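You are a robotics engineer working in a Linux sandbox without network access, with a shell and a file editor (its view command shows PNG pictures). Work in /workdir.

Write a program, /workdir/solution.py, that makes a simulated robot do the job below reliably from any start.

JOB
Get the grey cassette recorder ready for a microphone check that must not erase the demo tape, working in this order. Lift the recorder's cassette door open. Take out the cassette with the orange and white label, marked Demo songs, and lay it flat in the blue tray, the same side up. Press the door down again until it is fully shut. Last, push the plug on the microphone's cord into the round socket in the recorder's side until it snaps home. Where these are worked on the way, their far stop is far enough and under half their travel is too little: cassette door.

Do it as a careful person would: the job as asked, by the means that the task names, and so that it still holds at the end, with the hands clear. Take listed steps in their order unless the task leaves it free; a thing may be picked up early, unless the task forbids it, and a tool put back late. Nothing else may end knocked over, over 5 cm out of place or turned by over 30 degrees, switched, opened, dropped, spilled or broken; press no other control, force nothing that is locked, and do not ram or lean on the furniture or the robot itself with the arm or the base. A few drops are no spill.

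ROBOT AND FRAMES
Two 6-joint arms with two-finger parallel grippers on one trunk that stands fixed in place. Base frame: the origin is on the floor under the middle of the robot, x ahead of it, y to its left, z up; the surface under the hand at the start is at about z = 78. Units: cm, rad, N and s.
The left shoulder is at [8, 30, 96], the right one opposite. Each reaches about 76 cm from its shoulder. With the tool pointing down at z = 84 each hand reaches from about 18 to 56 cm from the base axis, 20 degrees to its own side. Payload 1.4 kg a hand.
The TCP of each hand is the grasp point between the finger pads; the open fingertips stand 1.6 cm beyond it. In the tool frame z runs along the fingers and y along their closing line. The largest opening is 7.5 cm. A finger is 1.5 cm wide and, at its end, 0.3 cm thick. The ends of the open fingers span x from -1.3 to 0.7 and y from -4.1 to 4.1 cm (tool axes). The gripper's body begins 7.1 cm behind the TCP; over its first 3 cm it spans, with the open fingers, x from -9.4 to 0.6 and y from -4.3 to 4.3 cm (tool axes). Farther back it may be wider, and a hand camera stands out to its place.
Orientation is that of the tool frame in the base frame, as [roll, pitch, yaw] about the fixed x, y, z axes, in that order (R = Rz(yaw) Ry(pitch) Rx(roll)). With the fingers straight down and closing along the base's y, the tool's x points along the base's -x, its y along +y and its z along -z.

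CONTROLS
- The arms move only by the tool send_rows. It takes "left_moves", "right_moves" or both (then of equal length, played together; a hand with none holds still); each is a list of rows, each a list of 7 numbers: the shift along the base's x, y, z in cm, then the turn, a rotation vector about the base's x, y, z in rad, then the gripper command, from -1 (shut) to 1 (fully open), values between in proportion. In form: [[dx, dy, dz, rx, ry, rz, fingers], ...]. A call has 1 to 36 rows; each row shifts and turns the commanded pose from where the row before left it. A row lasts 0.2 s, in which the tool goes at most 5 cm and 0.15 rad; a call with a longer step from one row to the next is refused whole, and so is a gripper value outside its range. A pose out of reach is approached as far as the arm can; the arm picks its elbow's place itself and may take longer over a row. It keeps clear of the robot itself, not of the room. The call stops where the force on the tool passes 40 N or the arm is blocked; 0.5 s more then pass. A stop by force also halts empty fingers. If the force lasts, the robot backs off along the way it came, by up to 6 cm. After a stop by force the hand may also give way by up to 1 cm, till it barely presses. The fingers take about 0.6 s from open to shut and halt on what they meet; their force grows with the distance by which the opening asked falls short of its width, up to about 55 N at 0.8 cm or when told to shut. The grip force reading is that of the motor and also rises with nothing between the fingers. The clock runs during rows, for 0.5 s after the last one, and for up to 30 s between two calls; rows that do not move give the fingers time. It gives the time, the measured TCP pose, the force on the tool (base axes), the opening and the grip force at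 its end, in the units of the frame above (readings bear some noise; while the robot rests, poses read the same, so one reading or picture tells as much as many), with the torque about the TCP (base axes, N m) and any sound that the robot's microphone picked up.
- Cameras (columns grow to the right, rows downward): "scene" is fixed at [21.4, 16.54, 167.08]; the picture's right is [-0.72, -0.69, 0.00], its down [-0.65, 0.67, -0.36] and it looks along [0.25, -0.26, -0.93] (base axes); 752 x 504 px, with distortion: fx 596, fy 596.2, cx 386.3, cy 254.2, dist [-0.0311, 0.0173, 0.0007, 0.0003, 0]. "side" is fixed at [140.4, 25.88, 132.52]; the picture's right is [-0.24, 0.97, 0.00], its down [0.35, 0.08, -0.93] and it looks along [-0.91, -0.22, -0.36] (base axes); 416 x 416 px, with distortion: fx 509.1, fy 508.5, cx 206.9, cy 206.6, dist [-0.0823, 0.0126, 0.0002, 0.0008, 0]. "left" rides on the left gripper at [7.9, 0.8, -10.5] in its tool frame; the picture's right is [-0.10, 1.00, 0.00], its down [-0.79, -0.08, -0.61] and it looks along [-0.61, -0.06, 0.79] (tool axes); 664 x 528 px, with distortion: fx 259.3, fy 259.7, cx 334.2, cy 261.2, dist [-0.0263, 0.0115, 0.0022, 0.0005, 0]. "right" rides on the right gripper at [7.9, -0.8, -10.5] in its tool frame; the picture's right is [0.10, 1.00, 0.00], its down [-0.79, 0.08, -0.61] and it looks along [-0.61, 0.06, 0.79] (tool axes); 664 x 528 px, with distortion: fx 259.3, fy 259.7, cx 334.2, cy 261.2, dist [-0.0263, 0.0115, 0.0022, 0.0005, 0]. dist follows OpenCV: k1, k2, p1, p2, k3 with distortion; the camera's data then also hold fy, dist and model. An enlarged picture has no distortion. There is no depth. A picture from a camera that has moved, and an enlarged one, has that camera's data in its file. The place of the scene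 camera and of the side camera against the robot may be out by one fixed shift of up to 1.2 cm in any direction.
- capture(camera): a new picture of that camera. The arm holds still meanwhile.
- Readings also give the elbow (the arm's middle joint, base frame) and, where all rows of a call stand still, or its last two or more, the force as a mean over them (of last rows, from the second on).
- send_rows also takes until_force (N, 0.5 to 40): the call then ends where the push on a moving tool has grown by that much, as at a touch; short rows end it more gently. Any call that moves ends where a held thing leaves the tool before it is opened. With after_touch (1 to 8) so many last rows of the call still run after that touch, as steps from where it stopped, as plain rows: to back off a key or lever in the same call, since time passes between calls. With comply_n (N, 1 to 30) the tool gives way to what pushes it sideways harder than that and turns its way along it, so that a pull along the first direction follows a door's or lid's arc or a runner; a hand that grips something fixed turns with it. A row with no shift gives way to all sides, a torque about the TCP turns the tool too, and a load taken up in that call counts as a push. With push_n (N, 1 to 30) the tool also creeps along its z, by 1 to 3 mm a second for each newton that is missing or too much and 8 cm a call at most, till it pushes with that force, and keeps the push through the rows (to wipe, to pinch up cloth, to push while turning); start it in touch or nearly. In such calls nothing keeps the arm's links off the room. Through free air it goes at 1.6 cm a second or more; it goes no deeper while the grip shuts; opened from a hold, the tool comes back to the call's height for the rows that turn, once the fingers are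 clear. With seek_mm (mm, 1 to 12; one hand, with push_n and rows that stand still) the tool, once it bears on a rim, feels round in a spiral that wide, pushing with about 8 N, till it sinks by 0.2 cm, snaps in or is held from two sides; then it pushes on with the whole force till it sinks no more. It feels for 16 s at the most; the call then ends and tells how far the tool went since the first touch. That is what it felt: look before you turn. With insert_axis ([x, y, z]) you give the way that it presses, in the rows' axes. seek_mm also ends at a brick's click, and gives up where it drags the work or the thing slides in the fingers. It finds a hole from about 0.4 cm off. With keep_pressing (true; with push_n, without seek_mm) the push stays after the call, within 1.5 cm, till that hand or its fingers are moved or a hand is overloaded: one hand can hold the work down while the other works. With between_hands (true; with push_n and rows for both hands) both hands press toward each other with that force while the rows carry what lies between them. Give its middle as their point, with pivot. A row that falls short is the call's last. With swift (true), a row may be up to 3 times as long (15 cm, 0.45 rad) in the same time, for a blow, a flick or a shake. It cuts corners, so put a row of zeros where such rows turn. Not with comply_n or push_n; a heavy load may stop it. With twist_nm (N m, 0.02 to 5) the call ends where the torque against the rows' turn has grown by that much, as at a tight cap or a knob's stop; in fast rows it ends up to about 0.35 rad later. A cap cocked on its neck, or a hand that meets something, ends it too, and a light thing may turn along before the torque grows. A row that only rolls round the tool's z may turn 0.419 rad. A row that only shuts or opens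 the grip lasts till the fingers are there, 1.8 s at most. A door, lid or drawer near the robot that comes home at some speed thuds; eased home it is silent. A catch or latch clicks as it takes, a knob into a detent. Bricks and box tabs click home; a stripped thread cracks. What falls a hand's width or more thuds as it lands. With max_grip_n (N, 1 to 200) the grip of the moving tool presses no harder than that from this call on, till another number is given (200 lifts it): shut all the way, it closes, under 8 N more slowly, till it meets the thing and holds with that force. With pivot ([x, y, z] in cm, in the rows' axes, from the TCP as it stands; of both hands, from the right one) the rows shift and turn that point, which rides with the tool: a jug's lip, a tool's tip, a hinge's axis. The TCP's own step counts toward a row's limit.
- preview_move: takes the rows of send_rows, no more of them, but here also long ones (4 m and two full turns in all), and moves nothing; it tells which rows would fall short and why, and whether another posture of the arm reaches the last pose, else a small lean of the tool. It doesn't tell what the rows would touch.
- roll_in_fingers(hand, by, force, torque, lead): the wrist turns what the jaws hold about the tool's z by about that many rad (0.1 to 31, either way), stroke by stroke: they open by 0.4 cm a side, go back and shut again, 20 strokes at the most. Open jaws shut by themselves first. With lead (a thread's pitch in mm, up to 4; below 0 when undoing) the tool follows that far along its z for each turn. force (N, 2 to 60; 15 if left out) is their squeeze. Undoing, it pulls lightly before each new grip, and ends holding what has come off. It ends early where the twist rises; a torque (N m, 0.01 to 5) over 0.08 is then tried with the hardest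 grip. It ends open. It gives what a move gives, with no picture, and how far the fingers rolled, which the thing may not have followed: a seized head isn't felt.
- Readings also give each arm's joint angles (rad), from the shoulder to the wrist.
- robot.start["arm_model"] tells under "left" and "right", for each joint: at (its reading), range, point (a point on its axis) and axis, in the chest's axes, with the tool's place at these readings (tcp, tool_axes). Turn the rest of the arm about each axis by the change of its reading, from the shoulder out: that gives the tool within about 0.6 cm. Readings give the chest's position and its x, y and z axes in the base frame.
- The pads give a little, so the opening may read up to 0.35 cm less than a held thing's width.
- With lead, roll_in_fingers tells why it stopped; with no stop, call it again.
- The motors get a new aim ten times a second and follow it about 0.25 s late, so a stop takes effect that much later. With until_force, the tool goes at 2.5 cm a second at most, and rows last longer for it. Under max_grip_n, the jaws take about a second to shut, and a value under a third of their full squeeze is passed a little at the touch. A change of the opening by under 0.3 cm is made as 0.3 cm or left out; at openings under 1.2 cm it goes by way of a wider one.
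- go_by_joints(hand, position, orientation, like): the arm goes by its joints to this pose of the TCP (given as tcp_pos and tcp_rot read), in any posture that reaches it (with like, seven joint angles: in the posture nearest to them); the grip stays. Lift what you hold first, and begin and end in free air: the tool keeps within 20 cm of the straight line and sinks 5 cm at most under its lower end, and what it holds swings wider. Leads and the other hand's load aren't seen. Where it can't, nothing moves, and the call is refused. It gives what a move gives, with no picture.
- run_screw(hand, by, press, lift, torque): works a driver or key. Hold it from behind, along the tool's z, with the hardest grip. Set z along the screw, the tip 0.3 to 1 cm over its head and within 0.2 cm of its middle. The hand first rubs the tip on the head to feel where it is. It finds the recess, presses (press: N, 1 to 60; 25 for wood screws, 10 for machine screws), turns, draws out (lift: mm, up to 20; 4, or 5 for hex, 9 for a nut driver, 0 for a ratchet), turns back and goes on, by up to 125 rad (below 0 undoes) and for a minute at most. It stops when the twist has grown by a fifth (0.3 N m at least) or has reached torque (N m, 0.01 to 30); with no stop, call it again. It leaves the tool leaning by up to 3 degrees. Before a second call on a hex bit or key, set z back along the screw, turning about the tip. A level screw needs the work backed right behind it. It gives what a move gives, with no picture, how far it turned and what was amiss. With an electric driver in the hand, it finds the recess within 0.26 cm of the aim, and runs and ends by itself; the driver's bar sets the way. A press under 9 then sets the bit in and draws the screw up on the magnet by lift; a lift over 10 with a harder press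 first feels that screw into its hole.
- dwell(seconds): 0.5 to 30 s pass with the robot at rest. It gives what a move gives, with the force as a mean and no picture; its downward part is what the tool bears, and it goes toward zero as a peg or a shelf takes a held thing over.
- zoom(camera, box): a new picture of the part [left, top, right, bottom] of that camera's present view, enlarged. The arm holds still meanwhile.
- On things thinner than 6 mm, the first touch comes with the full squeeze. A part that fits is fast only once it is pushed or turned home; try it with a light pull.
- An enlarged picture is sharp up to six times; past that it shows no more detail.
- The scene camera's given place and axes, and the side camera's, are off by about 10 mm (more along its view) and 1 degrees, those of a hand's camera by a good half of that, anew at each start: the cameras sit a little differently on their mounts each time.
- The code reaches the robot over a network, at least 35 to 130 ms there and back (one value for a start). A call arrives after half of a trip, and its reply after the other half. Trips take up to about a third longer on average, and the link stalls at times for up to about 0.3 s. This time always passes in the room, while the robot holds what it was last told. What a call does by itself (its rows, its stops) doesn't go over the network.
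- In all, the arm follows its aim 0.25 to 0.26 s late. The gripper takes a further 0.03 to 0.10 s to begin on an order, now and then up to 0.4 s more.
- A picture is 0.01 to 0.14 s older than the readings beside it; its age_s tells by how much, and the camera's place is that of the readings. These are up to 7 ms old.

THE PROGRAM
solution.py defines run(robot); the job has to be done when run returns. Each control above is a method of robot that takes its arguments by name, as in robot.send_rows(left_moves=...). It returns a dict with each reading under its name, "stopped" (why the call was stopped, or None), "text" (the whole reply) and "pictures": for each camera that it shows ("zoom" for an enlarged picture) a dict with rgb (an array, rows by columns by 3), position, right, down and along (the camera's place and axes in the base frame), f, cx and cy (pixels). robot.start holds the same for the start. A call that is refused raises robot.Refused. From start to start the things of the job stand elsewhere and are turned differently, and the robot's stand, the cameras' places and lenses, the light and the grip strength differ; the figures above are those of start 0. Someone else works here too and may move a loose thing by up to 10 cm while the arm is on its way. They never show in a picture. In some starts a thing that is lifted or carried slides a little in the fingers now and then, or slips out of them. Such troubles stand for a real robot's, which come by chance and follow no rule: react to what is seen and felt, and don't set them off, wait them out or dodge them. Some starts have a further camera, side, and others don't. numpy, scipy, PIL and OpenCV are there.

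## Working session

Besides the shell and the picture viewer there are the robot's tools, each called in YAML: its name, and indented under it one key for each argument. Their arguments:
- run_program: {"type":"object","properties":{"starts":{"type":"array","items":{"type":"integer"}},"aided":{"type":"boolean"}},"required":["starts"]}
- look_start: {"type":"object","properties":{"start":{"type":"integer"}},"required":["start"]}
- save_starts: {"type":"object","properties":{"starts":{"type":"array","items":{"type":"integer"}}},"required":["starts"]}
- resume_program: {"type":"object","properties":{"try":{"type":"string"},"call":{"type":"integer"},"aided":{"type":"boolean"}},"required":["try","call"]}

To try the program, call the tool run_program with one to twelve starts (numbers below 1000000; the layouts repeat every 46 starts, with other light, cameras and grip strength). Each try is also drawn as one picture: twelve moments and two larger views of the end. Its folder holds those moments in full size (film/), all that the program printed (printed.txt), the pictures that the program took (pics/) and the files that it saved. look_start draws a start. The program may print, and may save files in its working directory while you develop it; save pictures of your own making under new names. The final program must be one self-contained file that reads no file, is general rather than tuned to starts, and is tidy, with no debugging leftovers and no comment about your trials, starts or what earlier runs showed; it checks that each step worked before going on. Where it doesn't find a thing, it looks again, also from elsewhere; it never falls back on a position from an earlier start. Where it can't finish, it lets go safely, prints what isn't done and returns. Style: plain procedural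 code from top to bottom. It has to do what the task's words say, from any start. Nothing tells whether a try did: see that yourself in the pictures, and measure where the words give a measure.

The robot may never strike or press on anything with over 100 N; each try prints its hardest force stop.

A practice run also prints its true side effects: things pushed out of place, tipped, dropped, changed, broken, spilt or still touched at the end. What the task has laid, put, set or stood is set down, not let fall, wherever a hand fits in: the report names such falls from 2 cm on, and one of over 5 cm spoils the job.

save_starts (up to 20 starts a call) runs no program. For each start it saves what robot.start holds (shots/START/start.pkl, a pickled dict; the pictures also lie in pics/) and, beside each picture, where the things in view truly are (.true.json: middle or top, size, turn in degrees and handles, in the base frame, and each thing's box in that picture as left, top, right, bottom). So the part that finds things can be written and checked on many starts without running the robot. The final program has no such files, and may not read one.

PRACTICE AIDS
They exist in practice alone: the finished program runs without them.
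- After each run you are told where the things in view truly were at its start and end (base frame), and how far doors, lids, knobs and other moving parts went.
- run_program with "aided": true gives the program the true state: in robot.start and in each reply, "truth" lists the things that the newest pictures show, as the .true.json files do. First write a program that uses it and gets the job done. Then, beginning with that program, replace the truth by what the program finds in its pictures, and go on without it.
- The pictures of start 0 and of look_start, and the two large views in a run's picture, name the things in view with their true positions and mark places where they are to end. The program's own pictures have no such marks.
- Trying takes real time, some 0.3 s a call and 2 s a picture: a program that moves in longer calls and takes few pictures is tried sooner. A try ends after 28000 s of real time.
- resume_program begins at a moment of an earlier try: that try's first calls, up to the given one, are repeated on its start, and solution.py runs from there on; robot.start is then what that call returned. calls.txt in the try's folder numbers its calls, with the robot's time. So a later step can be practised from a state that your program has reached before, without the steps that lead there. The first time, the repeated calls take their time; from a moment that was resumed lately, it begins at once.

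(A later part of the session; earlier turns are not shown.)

run_program:
  starts: [36,37,38,39,40]

```text
start 36: the program ran to its end; ended at 325 s after 328 calls; force stops 0; side effects: none; picture: runs/079_start36/film.png
truly, at the start (base frame, cm): cassette door middle [64.0, 7.6, 83.8], turned to -0.0 degrees (shut 0.0, open 100.0); cassette tape middle [65.4, 7.2, 84.5], turned 61.0 degrees; blue battery tray middle [52.3, -17.4, 78.7], turned 172.0 degrees; microphone plug middle [47.2, 10.1, 78.6], turned -100.0 degrees; recorder microphone socket middle [56.5, 7.0, 80.4], turned -90.0 degrees; microphone cord middle [45.6, 29.4, 79.0]; cassette recorder middle [64.0, 10.0, 80.5], turned 0.0 degrees; recorder mains cord middle [70.9, 24.1, 81.5]; usb stick middle [70.6, -32.5, 78.4], turned 90.0 degrees; microphone middle [58.6, 52.8, 79.9], turned 145.0 degrees; usb stick middle [70.6, -36.0, 78.4], turned 90.0 degrees; tempo weight middle [70.4, 46.7, 92.2], slid to 4.0 (shut 0.0, open 8.5); recorder record button middle [58.9, -0.6, 83.2], slid to -0.0 (shut 0.0, open 0.3); rechargeable battery middle [74.0, -27.0, 78.7], turned -180.0 degrees; rechargeable battery middle [74.0, -23.0, 78.7], turned -180.0 degrees; rechargeable battery middle [74.0, -20.0, 78.7], turned -180.0 degrees
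truly, at the end (base frame, cm): cassette door middle [64.0, 7.6, 83.8], turned to -0.0 degrees (shut 0.0, open 100.0); cassette tape middle [52.4, -17.5, 78.8], turned -8.0 degrees; blue battery tray middle [52.0, -17.6, 78.7], turned 171.0 degrees; microphone plug middle [54.5, 7.0, 80.4], turned -90.0 degrees; recorder microphone socket middle [56.5, 7.0, 80.4], turned -90.0 degrees; microphone cord middle [51.5, 24.8, 78.6]; tempo weight middle [70.4, 46.8, 92.2], slid to 4.0 (shut 0.0, open 8.5); usb stick middle [70.6, -32.5, 78.4], turned 90.0 degrees; usb stick middle [70.6, -36.0, 78.4], turned 90.0 degrees; recorder mains cord middle [70.9, 24.1, 81.5]; metronome pendulum middle [70.3, 49.8, 82.1], turned to 16.8 degrees (shut -36.0, open 36.0); cassette recorder middle [64.0, 10.0, 80.5], turned 0.0 degrees; rechargeable battery middle [74.0, -27.0, 78.7], turned -180.0 degrees; recorder record button middle [58.9, -0.6, 83.2], slid to -0.0 (shut 0.0, open 0.3); rechargeable battery middle [74.0, -23.0, 78.7], turned -180.0 degrees; metronome winding key middle [76.5, 42.9, 83.0], turned to -0.0 degrees (shut 0.0, open 360.0)
truly, parts that move: cassette door turns from 0 (shut) to 100 (open) degrees: -0 at the start, -0 to 96.7 on the way, -0 at the end; tempo weight slides from 0 (shut) to 85 (open) mm: 40 at the start, 40 to 40 on the way, 40 at the end; recorder record button slides from 0 (shut) to 3 (open) mm: -0 at the start, -0 to -0 on the way, -0 at the end; recorder play button slides from 0 (shut) to 3 (open) mm: -0 at the start, -0 to -0 on the way, -0 at the end; recorder rewind button slides from 0 (shut) to 3 (open) mm: -0 at the start, -0 to -0 on the way, -0 at the end; recorder volume knob turns from 0 (shut) to 270 (open) degrees: 135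 at the start, 135 to 135 on the way, 135 at the end; recorder stop button slides from 0 (shut) to 3 (open) mm: -0 at the start, -0 to -0 on the way, -0 at the end; metronome pendulum turns from -36 (shut) to 36 (open) degrees: 16.8 at the start, 16.8 to 16.8 on the way, 16.8 at the end

start 37: the program ran to its end; ended at 318 s after 311 calls; force stops 0; side effects: none; picture: runs/079_start37/film.png
truly, at the start (base frame, cm): cassette door middle [59.0, 7.6, 83.8], turned to -0.0 degrees (shut 0.0, open 100.0); cassette tape middle [56.5, 8.5, 84.5], turned 180.0 degrees; blue battery tray middle [54.7, -11.9, 78.7], turned 132.0 degrees; microphone plug middle [42.2, 10.1, 78.6], turned -100.0 degrees; recorder microphone socket middle [51.5, 7.0, 80.4], turned -90.0 degrees; microphone cord middle [40.6, 29.4, 79.0]; usb stick middle [65.6, -32.5, 78.4], turned 90.0 degrees; recorder mains cord middle [65.9, 24.1, 81.5]; usb stick middle [65.6, -36.0, 78.4], turned 90.0 degrees; cassette recorder middle [59.0, 10.0, 80.5], turned 0.0 degrees; microphone middle [53.6, 52.8, 79.9], turned 145.0 degrees; tempo weight middle [65.4, 46.7, 92.2], slid to 4.0 (shut 0.0, open 8.5); rechargeable battery middle [69.0, -27.0, 78.7], turned -180.0 degrees; rechargeable battery middle [69.0, -23.0, 78.7], turned -180.0 degrees; rechargeable battery middle [69.0, -20.0, 78.7], turned -180.0 degrees; metronome pendulum middle [65.3, 49.8, 82.1], turned to 16.8 degrees (shut -36.0, open 36.0)
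truly, at the end (base frame, cm): cassette door middle [59.0, 7.6, 83.8], turned to -0.0 degrees (shut 0.0, open 100.0); cassette tape middle [54.9, -12.3, 78.8], turned 132.0 degrees; blue battery tray middle [54.5, -12.0, 78.7], turned 132.0 degrees; microphone plug middle [49.5, 7.0, 80.4], turned -90.0 degrees; recorder microphone socket middle [51.5, 7.0, 80.4], turned -90.0 degrees; microphone cord middle [46.5, 24.9, 78.7]; microphone middle [57.2, 50.0, 79.9], turned -91.0 degrees; recorder mains cord middle [65.9, 24.1, 81.5]; usb stick middle [65.6, -36.0, 78.4], turned 90.0 degrees; usb stick middle [65.6, -32.5, 78.4], turned 90.0 degrees; cassette recorder middle [59.0, 10.0, 80.5], turned 0.0 degrees; rechargeable battery middle [69.0, -27.0, 78.7], turned -180.0 degrees; metronome winding key middle [71.5, 42.9, 83.0], turned to -0.0 degrees (shut 0.0, open 360.0); rechargeable battery middle [69.0, -23.0, 78.7], turned -180.0 degrees; rechargeable battery middle [69.0, -20.0, 78.7], turned -180.0 degrees; recorder record button middle [53.9, -0.6, 83.2], slid to -0.0 (shut 0.0, open 0.3)
truly, parts that move: cassette door turns from 0 (shut) to 100 (open) degrees: -0 at the start, -0 to 97.8 on the way, -0 at the end; tempo weight slides from 0 (shut) to 85 (open) mm: 40 at the start, 40 to 40 on the way, 40 at the end; metronome pendulum turns from -36 (shut) to 36 (open) degrees: 16.8 at the start, 16.8 to 16.8 on the way, 16.8 at the end; recorder record button slides from 0 (shut) to 3 (open) mm: -0 at the start, -0 to -0 on the way, -0 at the end; recorder play button slides from 0 (shut) to 3 (open) mm: -0 at the start, -0 to -0 on the way, -0 at the end; recorder rewind button slides from 0 (shut) to 3 (open) mm: -0 at the start, -0 to -0 on the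 way, -0 at the end; recorder volume knob turns from 0 (shut) to 270 (open) degrees: 135 at the start, 135 to 135 on the way, 135 at the end; recorder stop button slides from 0 (shut) to 3 (open) mm: -0 at the start, -0 to -0 on the way, -0 at the end

start 38: the program ran to its end; ended at 383 s after 364 calls; force stops 0; side effects: none; picture: runs/079_start38/film.png
truly, at the start (base frame, cm): cassette door middle [64.0, 7.6, 83.8], turned to -0.0 degrees (shut 0.0, open 100.0); cassette tape middle [66.2, 7.5, 84.5], turned -108.0 degrees; blue battery tray middle [52.6, -14.5, 78.7], turned -166.0 degrees; microphone plug middle [47.2, 10.1, 78.6], turned -100.0 degrees; recorder microphone socket middle [56.5, 7.0, 80.4], turned -90.0 degrees; microphone cord middle [45.6, 29.4, 79.0]; usb stick middle [70.6, -32.5, 78.4], turned 90.0 degrees; cassette recorder middle [64.0, 10.0, 80.5], turned 0.0 degrees; usb stick middle [70.6, -36.0, 78.4], turned 90.0 degrees; microphone middle [58.6, 52.8, 79.9], turned 145.0 degrees; recorder mains cord middle [70.9, 24.1, 81.5]; tempo weight middle [70.4, 46.7, 92.2], slid to 4.0 (shut 0.0, open 8.5); recorder record button middle [58.9, -0.6, 83.2], slid to -0.0 (shut 0.0, open 0.3); rechargeable battery middle [74.0, -27.0, 78.7], turned -180.0 degrees; rechargeable battery middle [74.0, -23.0, 78.7], turned -180.0 degrees; rechargeable battery middle [74.0, -20.0, 78.7], turned -180.0 degrees
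truly, at the end (base frame, cm): cassette door middle [64.0, 7.6, 83.8], turned to -0.0 degrees (shut 0.0, open 100.0); cassette tape middle [52.9, -14.6, 78.8], turned -165.0 degrees; blue battery tray middle [52.6, -14.6, 78.7], turned -165.0 degrees; microphone plug middle [54.5, 7.0, 80.4], turned -90.0 degrees; recorder microphone socket middle [56.5, 7.0, 80.4], turned -90.0 degrees; microphone cord middle [51.5, 24.9, 78.7]; recorder mains cord middle [71.0, 24.2, 81.5]; usb stick middle [70.6, -36.0, 78.4], turned 90.0 degrees; usb stick middle [70.6, -32.5, 78.4], turned 90.0 degrees; cassette recorder middle [64.0, 10.0, 80.5], turned 0.0 degrees; rechargeable battery middle [74.0, -27.0, 78.7], turned -180.0 degrees; metronome winding key middle [76.5, 42.9, 83.0], turned to -0.0 degrees (shut 0.0, open 360.0); recorder record button middle [58.9, -0.6, 83.2], slid to -0.0 (shut 0.0, open 0.3); rechargeable battery middle [74.0, -23.0, 78.7], turned -180.0 degrees; wooden metronome middle [75.1, 49.9, 88.7], turned -84.0 degrees; rechargeable battery middle [74.0, -20.0, 78.7], turned -180.0 degrees
truly, parts that move: cassette door turns from 0 (shut) to 100 (open) degrees: -0 at the start, -0 to 97.8 on the way, -0 at the end; tempo weight slides from 0 (shut) to 85 (open) mm: 40 at the start, 40 to 40 on the way, 40 at the end; recorder record button slides from 0 (shut) to 3 (open) mm: -0 at the start, -0 to -0 on the way, -0 at the end; recorder play button slides from 0 (shut) to 3 (open) mm: -0 at the start, -0 to -0 on the way, -0 at the end; recorder rewind button slides from 0 (shut) to 3 (open) mm: -0 at the start, -0 to -0 on the way, -0 at the end; recorder volume knob turns from 0 (shut) to 270 (open) degrees: 135 at the start, 135 to 135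 on the way, 135 at the end; recorder stop button slides from 0 (shut) to 3 (open) mm: -0 at the start, -0 to -0 on the way, -0 at the end; metronome winding key turns from 0 (shut) to 360 (open) degrees: -0 at the start, -0 to -0 on the way, -0 at the end

start 39: the program ran to its end; ended at 320 s after 319 calls; force stops 0; side effects: none; picture: runs/079_start39/film.png
truly, at the start (base frame, cm): cassette door middle [59.0, 7.6, 83.8], turned to -0.0 degrees (shut 0.0, open 100.0); cassette tape middle [59.0, 8.0, 84.5], turned 0.0 degrees; blue battery tray middle [56.6, -11.3, 78.7], turned 139.0 degrees; microphone plug middle [42.2, 10.1, 78.6], turned -100.0 degrees; recorder microphone socket middle [51.5, 7.0, 80.4], turned -90.0 degrees; microphone cord middle [40.6, 29.4, 79.0]; recorder mains cord middle [65.9, 24.1, 81.5]; usb stick middle [65.6, -32.5, 78.4], turned 90.0 degrees; usb stick middle [65.6, -36.0, 78.4], turned 90.0 degrees; cassette recorder middle [59.0, 10.0, 80.5], turned 0.0 degrees; microphone middle [53.6, 52.8, 79.9], turned 145.0 degrees; metronome catch middle [63.4, 48.4, 81.5], slid to 1.59 (shut 0.0, open 1.6); tempo weight middle [65.4, 46.7, 92.2], slid to 4.0 (shut 0.0, open 8.5); rechargeable battery middle [69.0, -27.0, 78.7], turned -180.0 degrees; rechargeable battery middle [69.0, -23.0, 78.7], turned -180.0 degrees; rechargeable battery middle [69.0, -20.0, 78.7], turned -180.0 degrees
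truly, at the end (base frame, cm): cassette door middle [59.0, 7.6, 83.8], turned to -0.0 degrees (shut 0.0, open 100.0); cassette tape middle [56.9, -11.3, 78.8], turned -42.0 degrees; blue battery tray middle [56.5, -11.5, 78.7], turned 139.0 degrees; microphone plug middle [49.5, 7.0, 80.4], turned -90.0 degrees; recorder microphone socket middle [51.5, 7.0, 80.4], turned -90.0 degrees; microphone cord middle [46.5, 24.8, 78.7]; microphone middle [57.2, 49.9, 79.9], turned -87.0 degrees; tempo weight middle [65.4, 46.7, 92.2], slid to 4.0 (shut 0.0, open 8.5); usb stick middle [65.6, -32.5, 78.4], turned 90.0 degrees; usb stick middle [65.6, -36.0, 78.4], turned 90.0 degrees; metronome catch middle [63.4, 48.4, 81.5], slid to 1.59 (shut 0.0, open 1.6); recorder mains cord middle [65.9, 24.1, 81.5]; metronome pendulum middle [65.3, 49.8, 82.1], turned to 16.8 degrees (shut -36.0, open 36.0); rechargeable battery middle [69.0, -27.0, 78.7], turned -180.0 degrees; rechargeable battery middle [69.0, -23.0, 78.7], turned -180.0 degrees; rechargeable battery middle [69.0, -20.0, 78.7], turned -180.0 degrees
truly, parts that move: cassette door turns from 0 (shut) to 100 (open) degrees: -0 at the start, -0 to 99.3 on the way, -0 at the end; metronome catch slides from 0 (shut) to 16 (open) mm: 15.9 at the start, 15.9 to 15.9 on the way, 15.9 at the end; tempo weight slides from 0 (shut) to 85 (open) mm: 40 at the start, 40 to 40 on the way, 40 at the end; recorder record button slides from 0 (shut) to 3 (open) mm: -0 at the start, -0 to -0 on the way, -0 at the end; recorder play button slides from 0 (shut) to 3 (open) mm: -0 at the start, -0 to -0 on the way, -0 at the end; recorder rewind button slides from 0 (shut) to 3 (open) mm: -0 at the start, -0 to -0 on the way, -0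 at the end; recorder volume knob turns from 0 (shut) to 270 (open) degrees: 135 at the start, 135 to 135 on the way, 135 at the end; recorder stop button slides from 0 (shut) to 3 (open) mm: -0 at the start, -0 to -0 on the way, -0 at the end

start 40: the program ran to its end; ended at 357 s after 353 calls; force stops 0; side effects: none; picture: runs/079_start40/film.png
truly, at the start (base frame, cm): cassette door middle [69.0, 2.6, 83.8], turned to -0.0 degrees (shut 0.0, open 100.0); cassette tape middle [68.9, 0.7, 84.5], turned 162.0 degrees; blue battery tray middle [54.9, -26.1, 78.7], turned -71.0 degrees; microphone plug middle [52.2, 5.1, 78.6], turned -100.0 degrees; recorder microphone socket middle [61.5, 2.0, 80.4], turned -90.0 degrees; microphone cord middle [50.6, 24.4, 79.0]; microphone middle [63.6, 47.8, 79.9], turned 145.0 degrees; recorder record button middle [63.9, -5.6, 83.2], slid to -0.0 (shut 0.0, open 0.3); recorder play button middle [67.3, -5.6, 83.2], slid to -0.0 (shut 0.0, open 0.3); tempo weight middle [75.4, 41.7, 92.2], slid to 4.0 (shut 0.0, open 8.5); usb stick middle [75.6, -37.5, 78.4], turned 90.0 degrees; recorder mains cord middle [75.9, 19.1, 81.5]; usb stick middle [75.6, -41.0, 78.4], turned 90.0 degrees; metronome pendulum middle [75.3, 44.8, 82.1], turned to 16.8 degrees (shut -36.0, open 36.0); cassette recorder middle [69.0, 5.0, 80.5], turned 0.0 degrees; recorder rewind button middle [70.7, -5.6, 83.2], slid to -0.0 (shut 0.0, open 0.3)
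truly, at the end (base frame, cm): cassette door middle [69.0, 2.6, 83.8], turned to -0.0 degrees (shut 0.0, open 100.0); cassette tape middle [54.7, -26.1, 78.8], turned 110.0 degrees; blue battery tray middle [54.7, -26.1, 78.7], turned -70.0 degrees; microphone plug middle [59.5, 2.0, 80.4], turned -90.0 degrees; recorder microphone socket middle [61.5, 2.0, 80.4], turned -90.0 degrees; microphone cord middle [56.4, 19.9, 78.7]; tempo weight middle [75.4, 41.7, 92.2], slid to 4.0 (shut 0.0, open 8.5); recorder record button middle [63.9, -5.6, 83.2], slid to -0.0 (shut 0.0, open 0.3); usb stick middle [75.6, -37.5, 78.4], turned 90.0 degrees; metronome pendulum middle [75.3, 44.8, 82.1], turned to 16.8 degrees (shut -36.0, open 36.0); usb stick middle [75.6, -41.0, 78.4], turned 90.0 degrees; recorder play button middle [67.3, -5.6, 83.2], slid to -0.0 (shut 0.0, open 0.3); recorder mains cord middle [75.9, 19.1, 81.5]
truly, parts that move: cassette door turns from 0 (shut) to 100 (open) degrees: -0 at the start, -0 to 97.5 on the way, -0 at the end; recorder record button slides from 0 (shut) to 3 (open) mm: -0 at the start, -0 to -0 on the way, -0 at the end; recorder play button slides from 0 (shut) to 3 (open) mm: -0 at the start, -0 to -0 on the way, -0 at the end; tempo weight slides from 0 (shut) to 85 (open) mm: 40 at the start, 40 to 40 on the way, 40 at the end; metronome pendulum turns from -36 (shut) to 36 (open) degrees: 16.8 at the start, 16.8 to 16.8 on the way, 16.8 at the end; recorder rewind button slides from 0 (shut) to 3 (open) mm: -0 at the start, -0 to -0 on the way, -0 at the end; recorder volume knob turns from 0 (shut) to 270 (open) degrees: 135 at the start, 135 to 135 on the way, 135 at the end; recorder stop button slides from 0 (shut)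 to 3 (open) mm: -0 at the start, -0 to -0 on the way, -0 at the end
```

View /workdir/runs/079_start38/film.png

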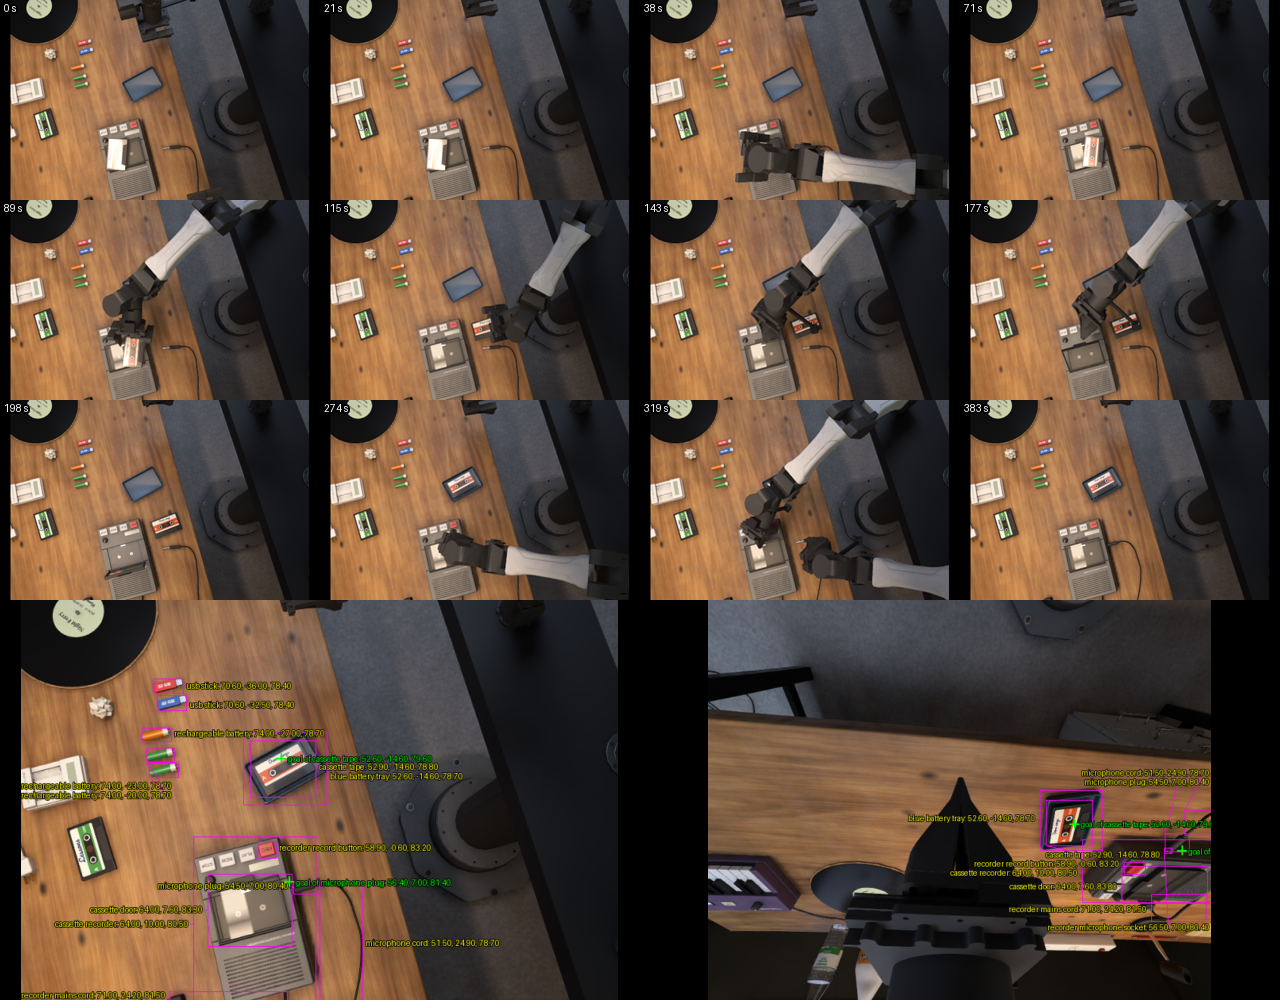

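```bash
cd /workdir && for s in 36 37 38 39 40; do echo "== $s"; cat runs/079_start$s/printed.txt; ls runs/079_start$s; done; head -30 runs/079_start38/calls.txt
```

```text
== 36
calls.txt
film
film.png
pics
printed.txt
solution.py
== 37
calls.txt
film
film.png
pics
printed.txt
solution.py
== 38
calls.txt
film
film.png
pics
printed.txt
solution.py
== 39
calls.txt
film
film.png
pics
printed.txt
solution.py
== 40
calls.txt
film
film.png
pics
printed.txt
solution.py
1 0.8 s send_rows
2 0.8 s capture
3 0.9 s zoom
4 2.2 s send_rows
5 2.3 s capture
6 2.4 s zoom
7 3.0 s capture
8 5.8 s zoom
9 7.9 s send_rows
10 10.1 s send_rows
11 10.1 s capture
12 13.4 s send_rows
13 14.4 s send_rows
14 17.2 s send_rows
15 17.3 s capture
16 21.4 s send_rows
17 21.5 s capture
18 26.3 s send_rows
19 26.5 s capture
20 29.7 s zoom
21 32.7 s send_rows
22 32.8 s capture
23 36.5 s send_rows
24 36.5 s capture
25 38.4 s zoom
26 40.0 s send_rows
27 40.7 s send_rows
28 41.5 s send_rows
29 42.4 s send_rows
30 43.2 s send_rows
```

```bash
cd /workdir; for s in 36 37 38 39 40; do echo "== $s"; awk '{$1="";$2="";$3=""; print}' runs/079_start$s/calls.txt | sort | uniq -c; ls runs/079_start$s/film | tr '\n' ' '; ls runs/079_start$s/pics | wc -l; done; ls runs/079_start38/pics | head -20
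```

```text
== 36
     32    capture
    278    send_rows
     18    zoom
00_0s.png 01_23s.png 02_36s.png 03_59s.png 04_81s.png 05_103s.png 06_135s.png 07_156s.png 08_193s.png 09_232s.png 10_272s.png 11_325s.png 108
== 37
     33    capture
    260    send_rows
     18    zoom
00_0s.png 01_22s.png 02_40s.png 03_58s.png 04_82s.png 05_106s.png 06_132s.png 07_154s.png 08_192s.png 09_227s.png 10_257s.png 11_318s.png 110
== 38
     37    capture
    306    send_rows
     21    zoom
00_0s.png 01_21s.png 02_38s.png 03_71s.png 04_89s.png 05_115s.png 06_143s.png 07_177s.png 08_198s.png 09_274s.png 10_319s.png 11_383s.png 124
== 39
     33    capture
    268    send_rows
     18    zoom
00_0s.png 01_20s.png 02_42s.png 03_63s.png 04_87s.png 05_110s.png 06_137s.png 07_156s.png 08_194s.png 09_229s.png 10_269s.png 11_320s.png 110
== 40
     36    capture
    296    send_rows
     21    zoom
00_0s.png 01_21s.png 02_46s.png 03_68s.png 04_91s.png 05_114s.png 06_150s.png 07_169s.png 08_204s.png 09_256s.png 10_301s.png 11_357s.png 122
000_left.json
000_left.png
000_right.json
000_right.png
000_scene.json
000_scene.png
000_side.json
000_side.png
002_left.json
002_left.png
003_zoom.json
003_zoom.png
005_right.json
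005_right.png
006_zoom.json
006_zoom.png
007_scene.json
007_scene.png
008_zoom.json
008_zoom.png
```

run_program:
  starts: [41,42,43,44,45]

```text
start 41: the program ran to its end; ended at 355 s after 328 calls; force stops 0; side effects: none; picture: runs/080_start41/film.png
truly, at the start (base frame, cm): cassette door middle [64.0, 7.6, 83.8], turned to -0.0 degrees (shut 0.0, open 100.0); cassette tape middle [64.6, 6.9, 84.5], turned 89.0 degrees; blue battery tray middle [55.0, -20.6, 78.7], turned 121.0 degrees; microphone plug middle [47.2, 10.1, 78.6], turned -100.0 degrees; recorder microphone socket middle [56.5, 7.0, 80.4], turned -90.0 degrees; microphone cord middle [45.6, 29.4, 79.0]; cassette recorder middle [64.0, 10.0, 80.5], turned 0.0 degrees; recorder mains cord middle [70.9, 24.1, 81.5]; usb stick middle [70.6, -32.5, 78.4], turned 90.0 degrees; microphone middle [58.6, 52.8, 79.9], turned 145.0 degrees; usb stick middle [70.6, -36.0, 78.4], turned 90.0 degrees; metronome catch middle [68.4, 48.4, 81.5], slid to 1.59 (shut 0.0, open 1.6); tempo weight middle [70.4, 46.7, 92.2], slid to 4.0 (shut 0.0, open 8.5); recorder record button middle [58.9, -0.6, 83.2], slid to -0.0 (shut 0.0, open 0.3); rechargeable battery middle [74.0, -27.0, 78.7], turned -180.0 degrees; rechargeable battery middle [74.0, -23.0, 78.7], turned -180.0 degrees
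truly, at the end (base frame, cm): cassette door middle [64.1, 7.6, 83.8], turned to -0.0 degrees (shut 0.0, open 100.0); cassette tape middle [54.5, -21.1, 78.8], turned 122.0 degrees; blue battery tray middle [54.5, -20.6, 78.7], turned 123.0 degrees; microphone plug middle [54.6, 7.0, 80.4], turned -90.0 degrees; recorder microphone socket middle [56.6, 7.0, 80.4], turned -90.0 degrees; microphone cord middle [51.5, 24.9, 78.7]; microphone middle [62.2, 50.0, 79.9], turned -99.0 degrees; tempo weight middle [70.4, 46.7, 92.2], slid to 4.0 (shut 0.0, open 8.5); metronome catch middle [68.4, 48.4, 81.5], slid to 1.59 (shut 0.0, open 1.6); usb stick middle [70.6, -32.5, 78.4], turned 90.0 degrees; usb stick middle [70.6, -36.0, 78.4], turned 90.0 degrees; recorder mains cord middle [71.0, 24.2, 81.5]; metronome pendulum middle [70.3, 49.8, 82.1], turned to 16.8 degrees (shut -36.0, open 36.0); cassette recorder middle [64.1, 10.0, 80.5], turned 0.0 degrees; recorder record button middle [59.0, -0.6, 83.2], slid to -0.0 (shut 0.0, open 0.3); rechargeable battery middle [74.0, -27.0, 78.7], turned -180.0 degrees
truly, parts that move: cassette door turns from 0 (shut) to 100 (open) degrees: -0 at the start, -0 to 99.5 on the way, -0 at the end; metronome catch slides from 0 (shut) to 16 (open) mm: 15.9 at the start, 15.9 to 15.9 on the way, 15.9 at the end; tempo weight slides from 0 (shut) to 85 (open) mm: 40 at the start, 40 to 40 on the way, 40 at the end; recorder record button slides from 0 (shut) to 3 (open) mm: -0 at the start, -0 to -0 on the way, -0 at the end; recorder play button slides from 0 (shut) to 3 (open) mm: -0 at the start, -0 to -0 on the way, -0 at the end; recorder rewind button slides from 0 (shut) to 3 (open) mm: -0 at the start, -0 to -0 on the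 way, -0 at the end; recorder volume knob turns from 0 (shut) to 270 (open) degrees: 135 at the start, 134.7 to 135 on the way, 134.7 at the end; recorder stop button slides from 0 (shut) to 3 (open) mm: -0 at the start, -0 to -0 on the way, -0 at the end

start 42: the program ran to its end; ended at 353 s after 337 calls; force stops 0; side effects: none; picture: runs/080_start42/film.png
truly, at the start (base frame, cm): cassette door middle [64.0, 7.6, 83.8], turned to -0.0 degrees (shut 0.0, open 100.0); cassette tape middle [64.0, 8.0, 84.5], turned 0.0 degrees; blue battery tray middle [52.7, -9.7, 78.7], turned -14.0 degrees; microphone plug middle [47.2, 10.1, 78.6], turned -100.0 degrees; recorder microphone socket middle [56.5, 7.0, 80.4], turned -90.0 degrees; microphone cord middle [45.6, 29.4, 79.0]; usb stick middle [70.6, -32.5, 78.4], turned 90.0 degrees; microphone middle [58.6, 52.8, 79.9], turned 145.0 degrees; recorder mains cord middle [70.9, 24.1, 81.5]; cassette recorder middle [64.0, 10.0, 80.5], turned 0.0 degrees; usb stick middle [70.6, -36.0, 78.4], turned 90.0 degrees; tempo weight middle [70.4, 46.7, 92.2], slid to 4.0 (shut 0.0, open 8.5); recorder record button middle [58.9, -0.6, 83.2], slid to -0.0 (shut 0.0, open 0.3); rechargeable battery middle [74.0, -27.0, 78.7], turned -180.0 degrees; rechargeable battery middle [74.0, -23.0, 78.7], turned -180.0 degrees; metronome pendulum middle [70.3, 49.8, 82.1], turned to 16.8 degrees (shut -36.0, open 36.0)
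truly, at the end (base frame, cm): cassette door middle [64.0, 7.6, 83.8], turned to -0.0 degrees (shut 0.0, open 100.0); cassette tape middle [53.1, -10.1, 78.8], turned -15.0 degrees; blue battery tray middle [52.4, -10.0, 78.7], turned -14.0 degrees; microphone plug middle [54.5, 7.0, 80.4], turned -90.0 degrees; recorder microphone socket middle [56.5, 7.0, 80.4], turned -90.0 degrees; microphone cord middle [51.4, 24.9, 78.7]; microphone middle [62.2, 50.0, 79.9], turned -96.0 degrees; recorder mains cord middle [70.9, 24.1, 81.5]; usb stick middle [70.6, -32.5, 78.4], turned 90.0 degrees; usb stick middle [70.6, -36.0, 78.4], turned 90.0 degrees; cassette recorder middle [64.0, 10.0, 80.5], turned 0.0 degrees; recorder record button middle [58.9, -0.6, 83.2], slid to -0.0 (shut 0.0, open 0.3); metronome winding key middle [76.5, 42.9, 83.0], turned to -0.0 degrees (shut 0.0, open 360.0); wooden metronome middle [75.1, 49.9, 88.7], turned -84.0 degrees; rechargeable battery middle [74.0, -27.0, 78.7], turned -180.0 degrees; rechargeable battery middle [74.0, -23.0, 78.7], turned -180.0 degrees
truly, parts that move: cassette door turns from 0 (shut) to 100 (open) degrees: -0 at the start, -0 to 98 on the way, -0 at the end; tempo weight slides from 0 (shut) to 85 (open) mm: 40 at the start, 40 to 40 on the way, 40 at the end; recorder record button slides from 0 (shut) to 3 (open) mm: -0 at the start, -0 to -0 on the way, -0 at the end; metronome pendulum turns from -36 (shut) to 36 (open) degrees: 16.8 at the start, 16.8 to 16.8 on the way, 16.8 at the end; recorder play button slides from 0 (shut) to 3 (open) mm: -0 at the start, -0 to -0 on the way, -0 at the end; recorder rewind button slides from 0 (shut) to 3 (open) mm: -0 at the start, -0 to -0 on the way,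 -0 at the end; recorder volume knob turns from 0 (shut) to 270 (open) degrees: 135 at the start, 135 to 135 on the way, 135 at the end; recorder stop button slides from 0 (shut) to 3 (open) mm: -0 at the start, -0 to -0 on the way, -0 at the end

start 43: the program ran to its end; ended at 313 s after 317 calls; force stops 0; side effects: none; picture: runs/080_start43/film.png
truly, at the start (base frame, cm): cassette door middle [54.0, 7.6, 83.8], turned to -0.0 degrees (shut 0.0, open 100.0); cassette tape middle [55.5, 7.9, 84.5], turned -67.0 degrees; blue battery tray middle [51.3, -22.0, 78.7], turned 94.0 degrees; microphone plug middle [37.2, 10.1, 78.6], turned -100.0 degrees; recorder microphone socket middle [46.5, 7.0, 80.4], turned -90.0 degrees; microphone cord middle [35.6, 29.4, 79.0]; recorder mains cord middle [60.9, 24.1, 81.5]; usb stick middle [60.6, -32.5, 78.4], turned 90.0 degrees; usb stick middle [60.6, -36.0, 78.4], turned 90.0 degrees; cassette recorder middle [54.0, 10.0, 80.5], turned 0.0 degrees; rechargeable battery middle [64.0, -27.0, 78.7], turned -180.0 degrees; tempo weight middle [60.4, 46.7, 92.2], slid to 4.0 (shut 0.0, open 8.5); rechargeable battery middle [64.0, -23.0, 78.7], turned -180.0 degrees; metronome catch middle [58.4, 48.4, 81.5], slid to 1.59 (shut 0.0, open 1.6); microphone middle [48.6, 52.8, 79.9], turned 145.0 degrees; rechargeable battery middle [64.0, -20.0, 78.7], turned -180.0 degrees
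truly, at the end (base frame, cm): cassette door middle [54.0, 7.6, 83.8], turned to -0.0 degrees (shut 0.0, open 100.0); cassette tape middle [51.2, -22.2, 78.8], turned 93.0 degrees; blue battery tray middle [51.3, -22.1, 78.7], turned 94.0 degrees; microphone plug middle [44.5, 7.0, 80.4], turned -90.0 degrees; recorder microphone socket middle [46.5, 7.0, 80.4], turned -90.0 degrees; microphone cord middle [41.5, 24.8, 78.7]; microphone middle [52.2, 49.9, 79.9], turned -88.0 degrees; recorder mains cord middle [60.9, 24.1, 81.5]; usb stick middle [60.6, -36.0, 78.4], turned 90.0 degrees; usb stick middle [60.6, -32.5, 78.4], turned 90.0 degrees; metronome catch middle [58.4, 48.4, 81.5], slid to 1.59 (shut 0.0, open 1.6); cassette recorder middle [54.0, 10.0, 80.5], turned 0.0 degrees; rechargeable battery middle [64.0, -27.0, 78.7], turned -180.0 degrees; rechargeable battery middle [64.0, -23.0, 78.7], turned -180.0 degrees; metronome winding key middle [66.5, 42.9, 83.0], turned to -0.0 degrees (shut 0.0, open 360.0); rechargeable battery middle [64.0, -20.0, 78.7], turned -180.0 degrees
truly, parts that move: cassette door turns from 0 (shut) to 100 (open) degrees: -0 at the start, -0 to 100 on the way, -0 at the end; tempo weight slides from 0 (shut) to 85 (open) mm: 40 at the start, 40 to 40 on the way, 40 at the end; metronome catch slides from 0 (shut) to 16 (open) mm: 15.9 at the start, 15.9 to 15.9 on the way, 15.9 at the end; recorder record button slides from 0 (shut) to 3 (open) mm: -0 at the start, -0 to -0 on the way, -0 at the end; recorder play button slides from 0 (shut) to 3 (open) mm: -0 at the start, -0 to -0 on the way, -0 at the end; recorder rewind button slides from 0 (shut) to 3 (open) mm: -0 at the start, -0 to -0 on the way, -0 at the end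; recorder volume knob turns from 0 (shut) to 270 (open) degrees: 135 at the start, 135 to 135 on the way, 135 at the end; recorder stop button slides from 0 (shut) to 3 (open) mm: -0 at the start, -0 to -0 on the way, -0 at the end

start 44: the program ran to its end; ended at 338 s after 311 calls; force stops 0; side effects: none; picture: runs/080_start44/film.png
truly, at the start (base frame, cm): cassette door middle [59.0, 7.6, 83.8], turned to -0.0 degrees (shut 0.0, open 100.0); cassette tape middle [60.7, 7.1, 84.5], turned -141.0 degrees; blue battery tray middle [68.9, -11.6, 78.7], turned 167.0 degrees; microphone plug middle [42.2, 10.1, 78.6], turned -100.0 degrees; recorder microphone socket middle [51.5, 7.0, 80.4], turned -90.0 degrees; microphone cord middle [40.6, 29.4, 79.0]; recorder mains cord middle [65.9, 24.1, 81.5]; usb stick middle [65.6, -32.5, 78.4], turned 90.0 degrees; usb stick middle [65.6, -36.0, 78.4], turned 90.0 degrees; cassette recorder middle [59.0, 10.0, 80.5], turned 0.0 degrees; microphone middle [53.6, 52.8, 79.9], turned 145.0 degrees; rechargeable battery middle [69.0, -27.0, 78.7], turned -180.0 degrees; metronome catch middle [63.4, 48.4, 81.5], slid to 1.59 (shut 0.0, open 1.6); tempo weight middle [65.4, 46.7, 92.2], slid to 4.0 (shut 0.0, open 8.5); rechargeable battery middle [69.0, -23.0, 78.7], turned -180.0 degrees; rechargeable battery middle [69.0, -20.0, 78.7], turned -180.0 degrees
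truly, at the end (base frame, cm): cassette door middle [59.0, 7.6, 83.8], turned to -0.0 degrees (shut 0.0, open 100.0); cassette tape middle [69.5, -12.1, 78.8], turned 167.0 degrees; blue battery tray middle [68.7, -11.9, 78.7], turned 167.0 degrees; microphone plug middle [49.5, 7.0, 80.4], turned -90.0 degrees; recorder microphone socket middle [51.5, 7.0, 80.4], turned -90.0 degrees; microphone cord middle [46.5, 24.8, 78.6]; microphone middle [57.2, 49.9, 79.9], turned -80.0 degrees; usb stick middle [65.6, -32.5, 78.4], turned 90.0 degrees; usb stick middle [65.6, -36.0, 78.4], turned 90.0 degrees; recorder mains cord middle [65.9, 24.1, 81.5]; metronome pendulum middle [65.3, 49.8, 82.1], turned to 16.8 degrees (shut -36.0, open 36.0); cassette recorder middle [59.0, 10.0, 80.5], turned 0.0 degrees; rechargeable battery middle [69.0, -27.0, 78.7], turned -180.0 degrees; rechargeable battery middle [69.0, -23.0, 78.7], turned -180.0 degrees; metronome winding key middle [71.5, 42.9, 83.0], turned to -0.0 degrees (shut 0.0, open 360.0); rechargeable battery middle [69.0, -20.0, 78.7], turned -180.0 degrees
truly, parts that move: cassette door turns from 0 (shut) to 100 (open) degrees: -0 at the start, -0 to 99.5 on the way, -0 at the end; metronome catch slides from 0 (shut) to 16 (open) mm: 15.9 at the start, 15.9 to 15.9 on the way, 15.9 at the end; tempo weight slides from 0 (shut) to 85 (open) mm: 40 at the start, 40 to 40 on the way, 40 at the end; recorder record button slides from 0 (shut) to 3 (open) mm: -0 at the start, -0 to -0 on the way, -0 at the end; recorder play button slides from 0 (shut) to 3 (open) mm: -0 at the start, -0 to -0 on the way, -0 at the end; recorder rewind button slides from 0 (shut) to 3 (open) mm: -0 at the start, -0 to -0 on the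 way, -0 at the end; recorder volume knob turns from 0 (shut) to 270 (open) degrees: 135 at the start, 135 to 135 on the way, 135 at the end; recorder stop button slides from 0 (shut) to 3 (open) mm: -0 at the start, -0 to -0 on the way, -0 at the end

start 45: the program ran to its end; ended at 341 s after 343 calls; force stops 0; side effects: none; picture: runs/080_start45/film.png
truly, at the start (base frame, cm): cassette door middle [64.0, 7.6, 83.8], turned to -0.0 degrees (shut 0.0, open 100.0); cassette tape middle [60.9, 7.9, 84.5], turned 90.0 degrees; blue battery tray middle [52.2, -15.9, 78.7], turned -63.0 degrees; microphone plug middle [47.2, 10.1, 78.6], turned -100.0 degrees; recorder microphone socket middle [56.5, 7.0, 80.4], turned -90.0 degrees; microphone cord middle [45.6, 29.4, 79.0]; cassette recorder middle [64.0, 10.0, 80.5], turned 0.0 degrees; recorder mains cord middle [70.9, 24.1, 81.5]; microphone middle [58.6, 52.8, 79.9], turned 145.0 degrees; usb stick middle [70.6, -32.5, 78.4], turned 90.0 degrees; usb stick middle [70.6, -36.0, 78.4], turned 90.0 degrees; tempo weight middle [70.4, 46.7, 92.2], slid to 4.0 (shut 0.0, open 8.5); recorder record button middle [58.9, -0.6, 83.2], slid to -0.0 (shut 0.0, open 0.3); rechargeable battery middle [74.0, -27.0, 78.7], turned -180.0 degrees; rechargeable battery middle [74.0, -23.0, 78.7], turned -180.0 degrees; metronome pendulum middle [70.3, 49.8, 82.1], turned to 16.8 degrees (shut -36.0, open 36.0)
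truly, at the end (base frame, cm): cassette door middle [64.0, 7.6, 83.8], turned to -0.0 degrees (shut 0.0, open 100.0); cassette tape middle [52.1, -16.2, 78.8], turned 118.0 degrees; blue battery tray middle [52.0, -16.0, 78.7], turned -62.0 degrees; microphone plug middle [54.5, 7.0, 80.4], turned -90.0 degrees; recorder microphone socket middle [56.5, 7.0, 80.4], turned -90.0 degrees; microphone cord middle [51.5, 24.9, 78.7]; microphone middle [62.2, 50.0, 79.9], turned -96.0 degrees; cassette recorder middle [64.0, 10.0, 80.5], turned 0.0 degrees; recorder mains cord middle [70.9, 24.1, 81.5]; usb stick middle [70.6, -36.0, 78.4], turned 90.0 degrees; usb stick middle [70.6, -32.5, 78.4], turned 90.0 degrees; recorder record button middle [58.9, -0.6, 83.2], slid to -0.0 (shut 0.0, open 0.3); recorder play button middle [62.3, -0.6, 83.2], slid to -0.0 (shut 0.0, open 0.3); rechargeable battery middle [74.0, -27.0, 78.7], turned -180.0 degrees; rechargeable battery middle [74.0, -23.0, 78.7], turned -180.0 degrees; metronome winding key middle [76.5, 42.9, 83.0], turned to -0.0 degrees (shut 0.0, open 360.0)
truly, parts that move: cassette door turns from 0 (shut) to 100 (open) degrees: -0 at the start, -0 to 99.4 on the way, -0 at the end; tempo weight slides from 0 (shut) to 85 (open) mm: 40 at the start, 40 to 40 on the way, 40 at the end; recorder record button slides from 0 (shut) to 3 (open) mm: -0 at the start, -0 to -0 on the way, -0 at the end; metronome pendulum turns from -36 (shut) to 36 (open) degrees: 16.8 at the start, 16.8 to 16.8 on the way, 16.8 at the end; recorder play button slides from 0 (shut) to 3 (open) mm: -0 at the start, -0 to -0 on the way, -0 at the end; recorder rewind button slides from 0 (shut) to 3 (open) mm: -0 at the start, -0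 to -0 on the way, -0 at the end; recorder volume knob turns from 0 (shut) to 270 (open) degrees: 135 at the start, 135 to 135 on the way, 135 at the end; recorder stop button slides from 0 (shut) to 3 (open) mm: -0 at the start, -0 to -0 on the way, -0 at the end
```

```bash
cd /workdir; for s in 41 42 43 44 45; do echo "== $s: $(cat runs/080_start$s/printed.txt)"; done
python3 - <<'E'
import glob, cv2, numpy as np
ims=[]
for d in sorted(glob.glob('runs/079_start*'))+sorted(glob.glob('runs/080_start*')):
    f=sorted(glob.glob(d+'/film/11_*'))[0]
    im=cv2.imread(f); print(d, im.shape)
    im=cv2.resize(im,(480,int(480*im.shape[0]/im.shape[1])))
    c=np.zeros((360,480,3),np.uint8); h=min(360,im.shape[0]); c[:h]=im[:h]
    cv2.putText(c,d[-2:],(5,25),0,0.9,(0,255,255),2)
    ims.append(c)
ims+= [np.zeros_like(ims[0])]*2
cv2.imwrite('v/ends_079.png',np.vstack([np.hstack(ims[i:i+4]) for i in (0,4,8)]))
E
```

```text
== 41: 
== 42: 
== 43: 
== 44: 
== 45: 
runs/079_start36 (400, 640, 3)
runs/079_start37 (400, 640, 3)
runs/079_start38 (400, 640, 3)
runs/079_start39 (400, 640, 3)
runs/079_start40 (400, 640, 3)
runs/080_start41 (400, 640, 3)
runs/080_start42 (400, 640, 3)
runs/080_start43 (400, 640, 3)
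runs/080_start44 (400, 640, 3)
runs/080_start45 (400, 640, 3)
```

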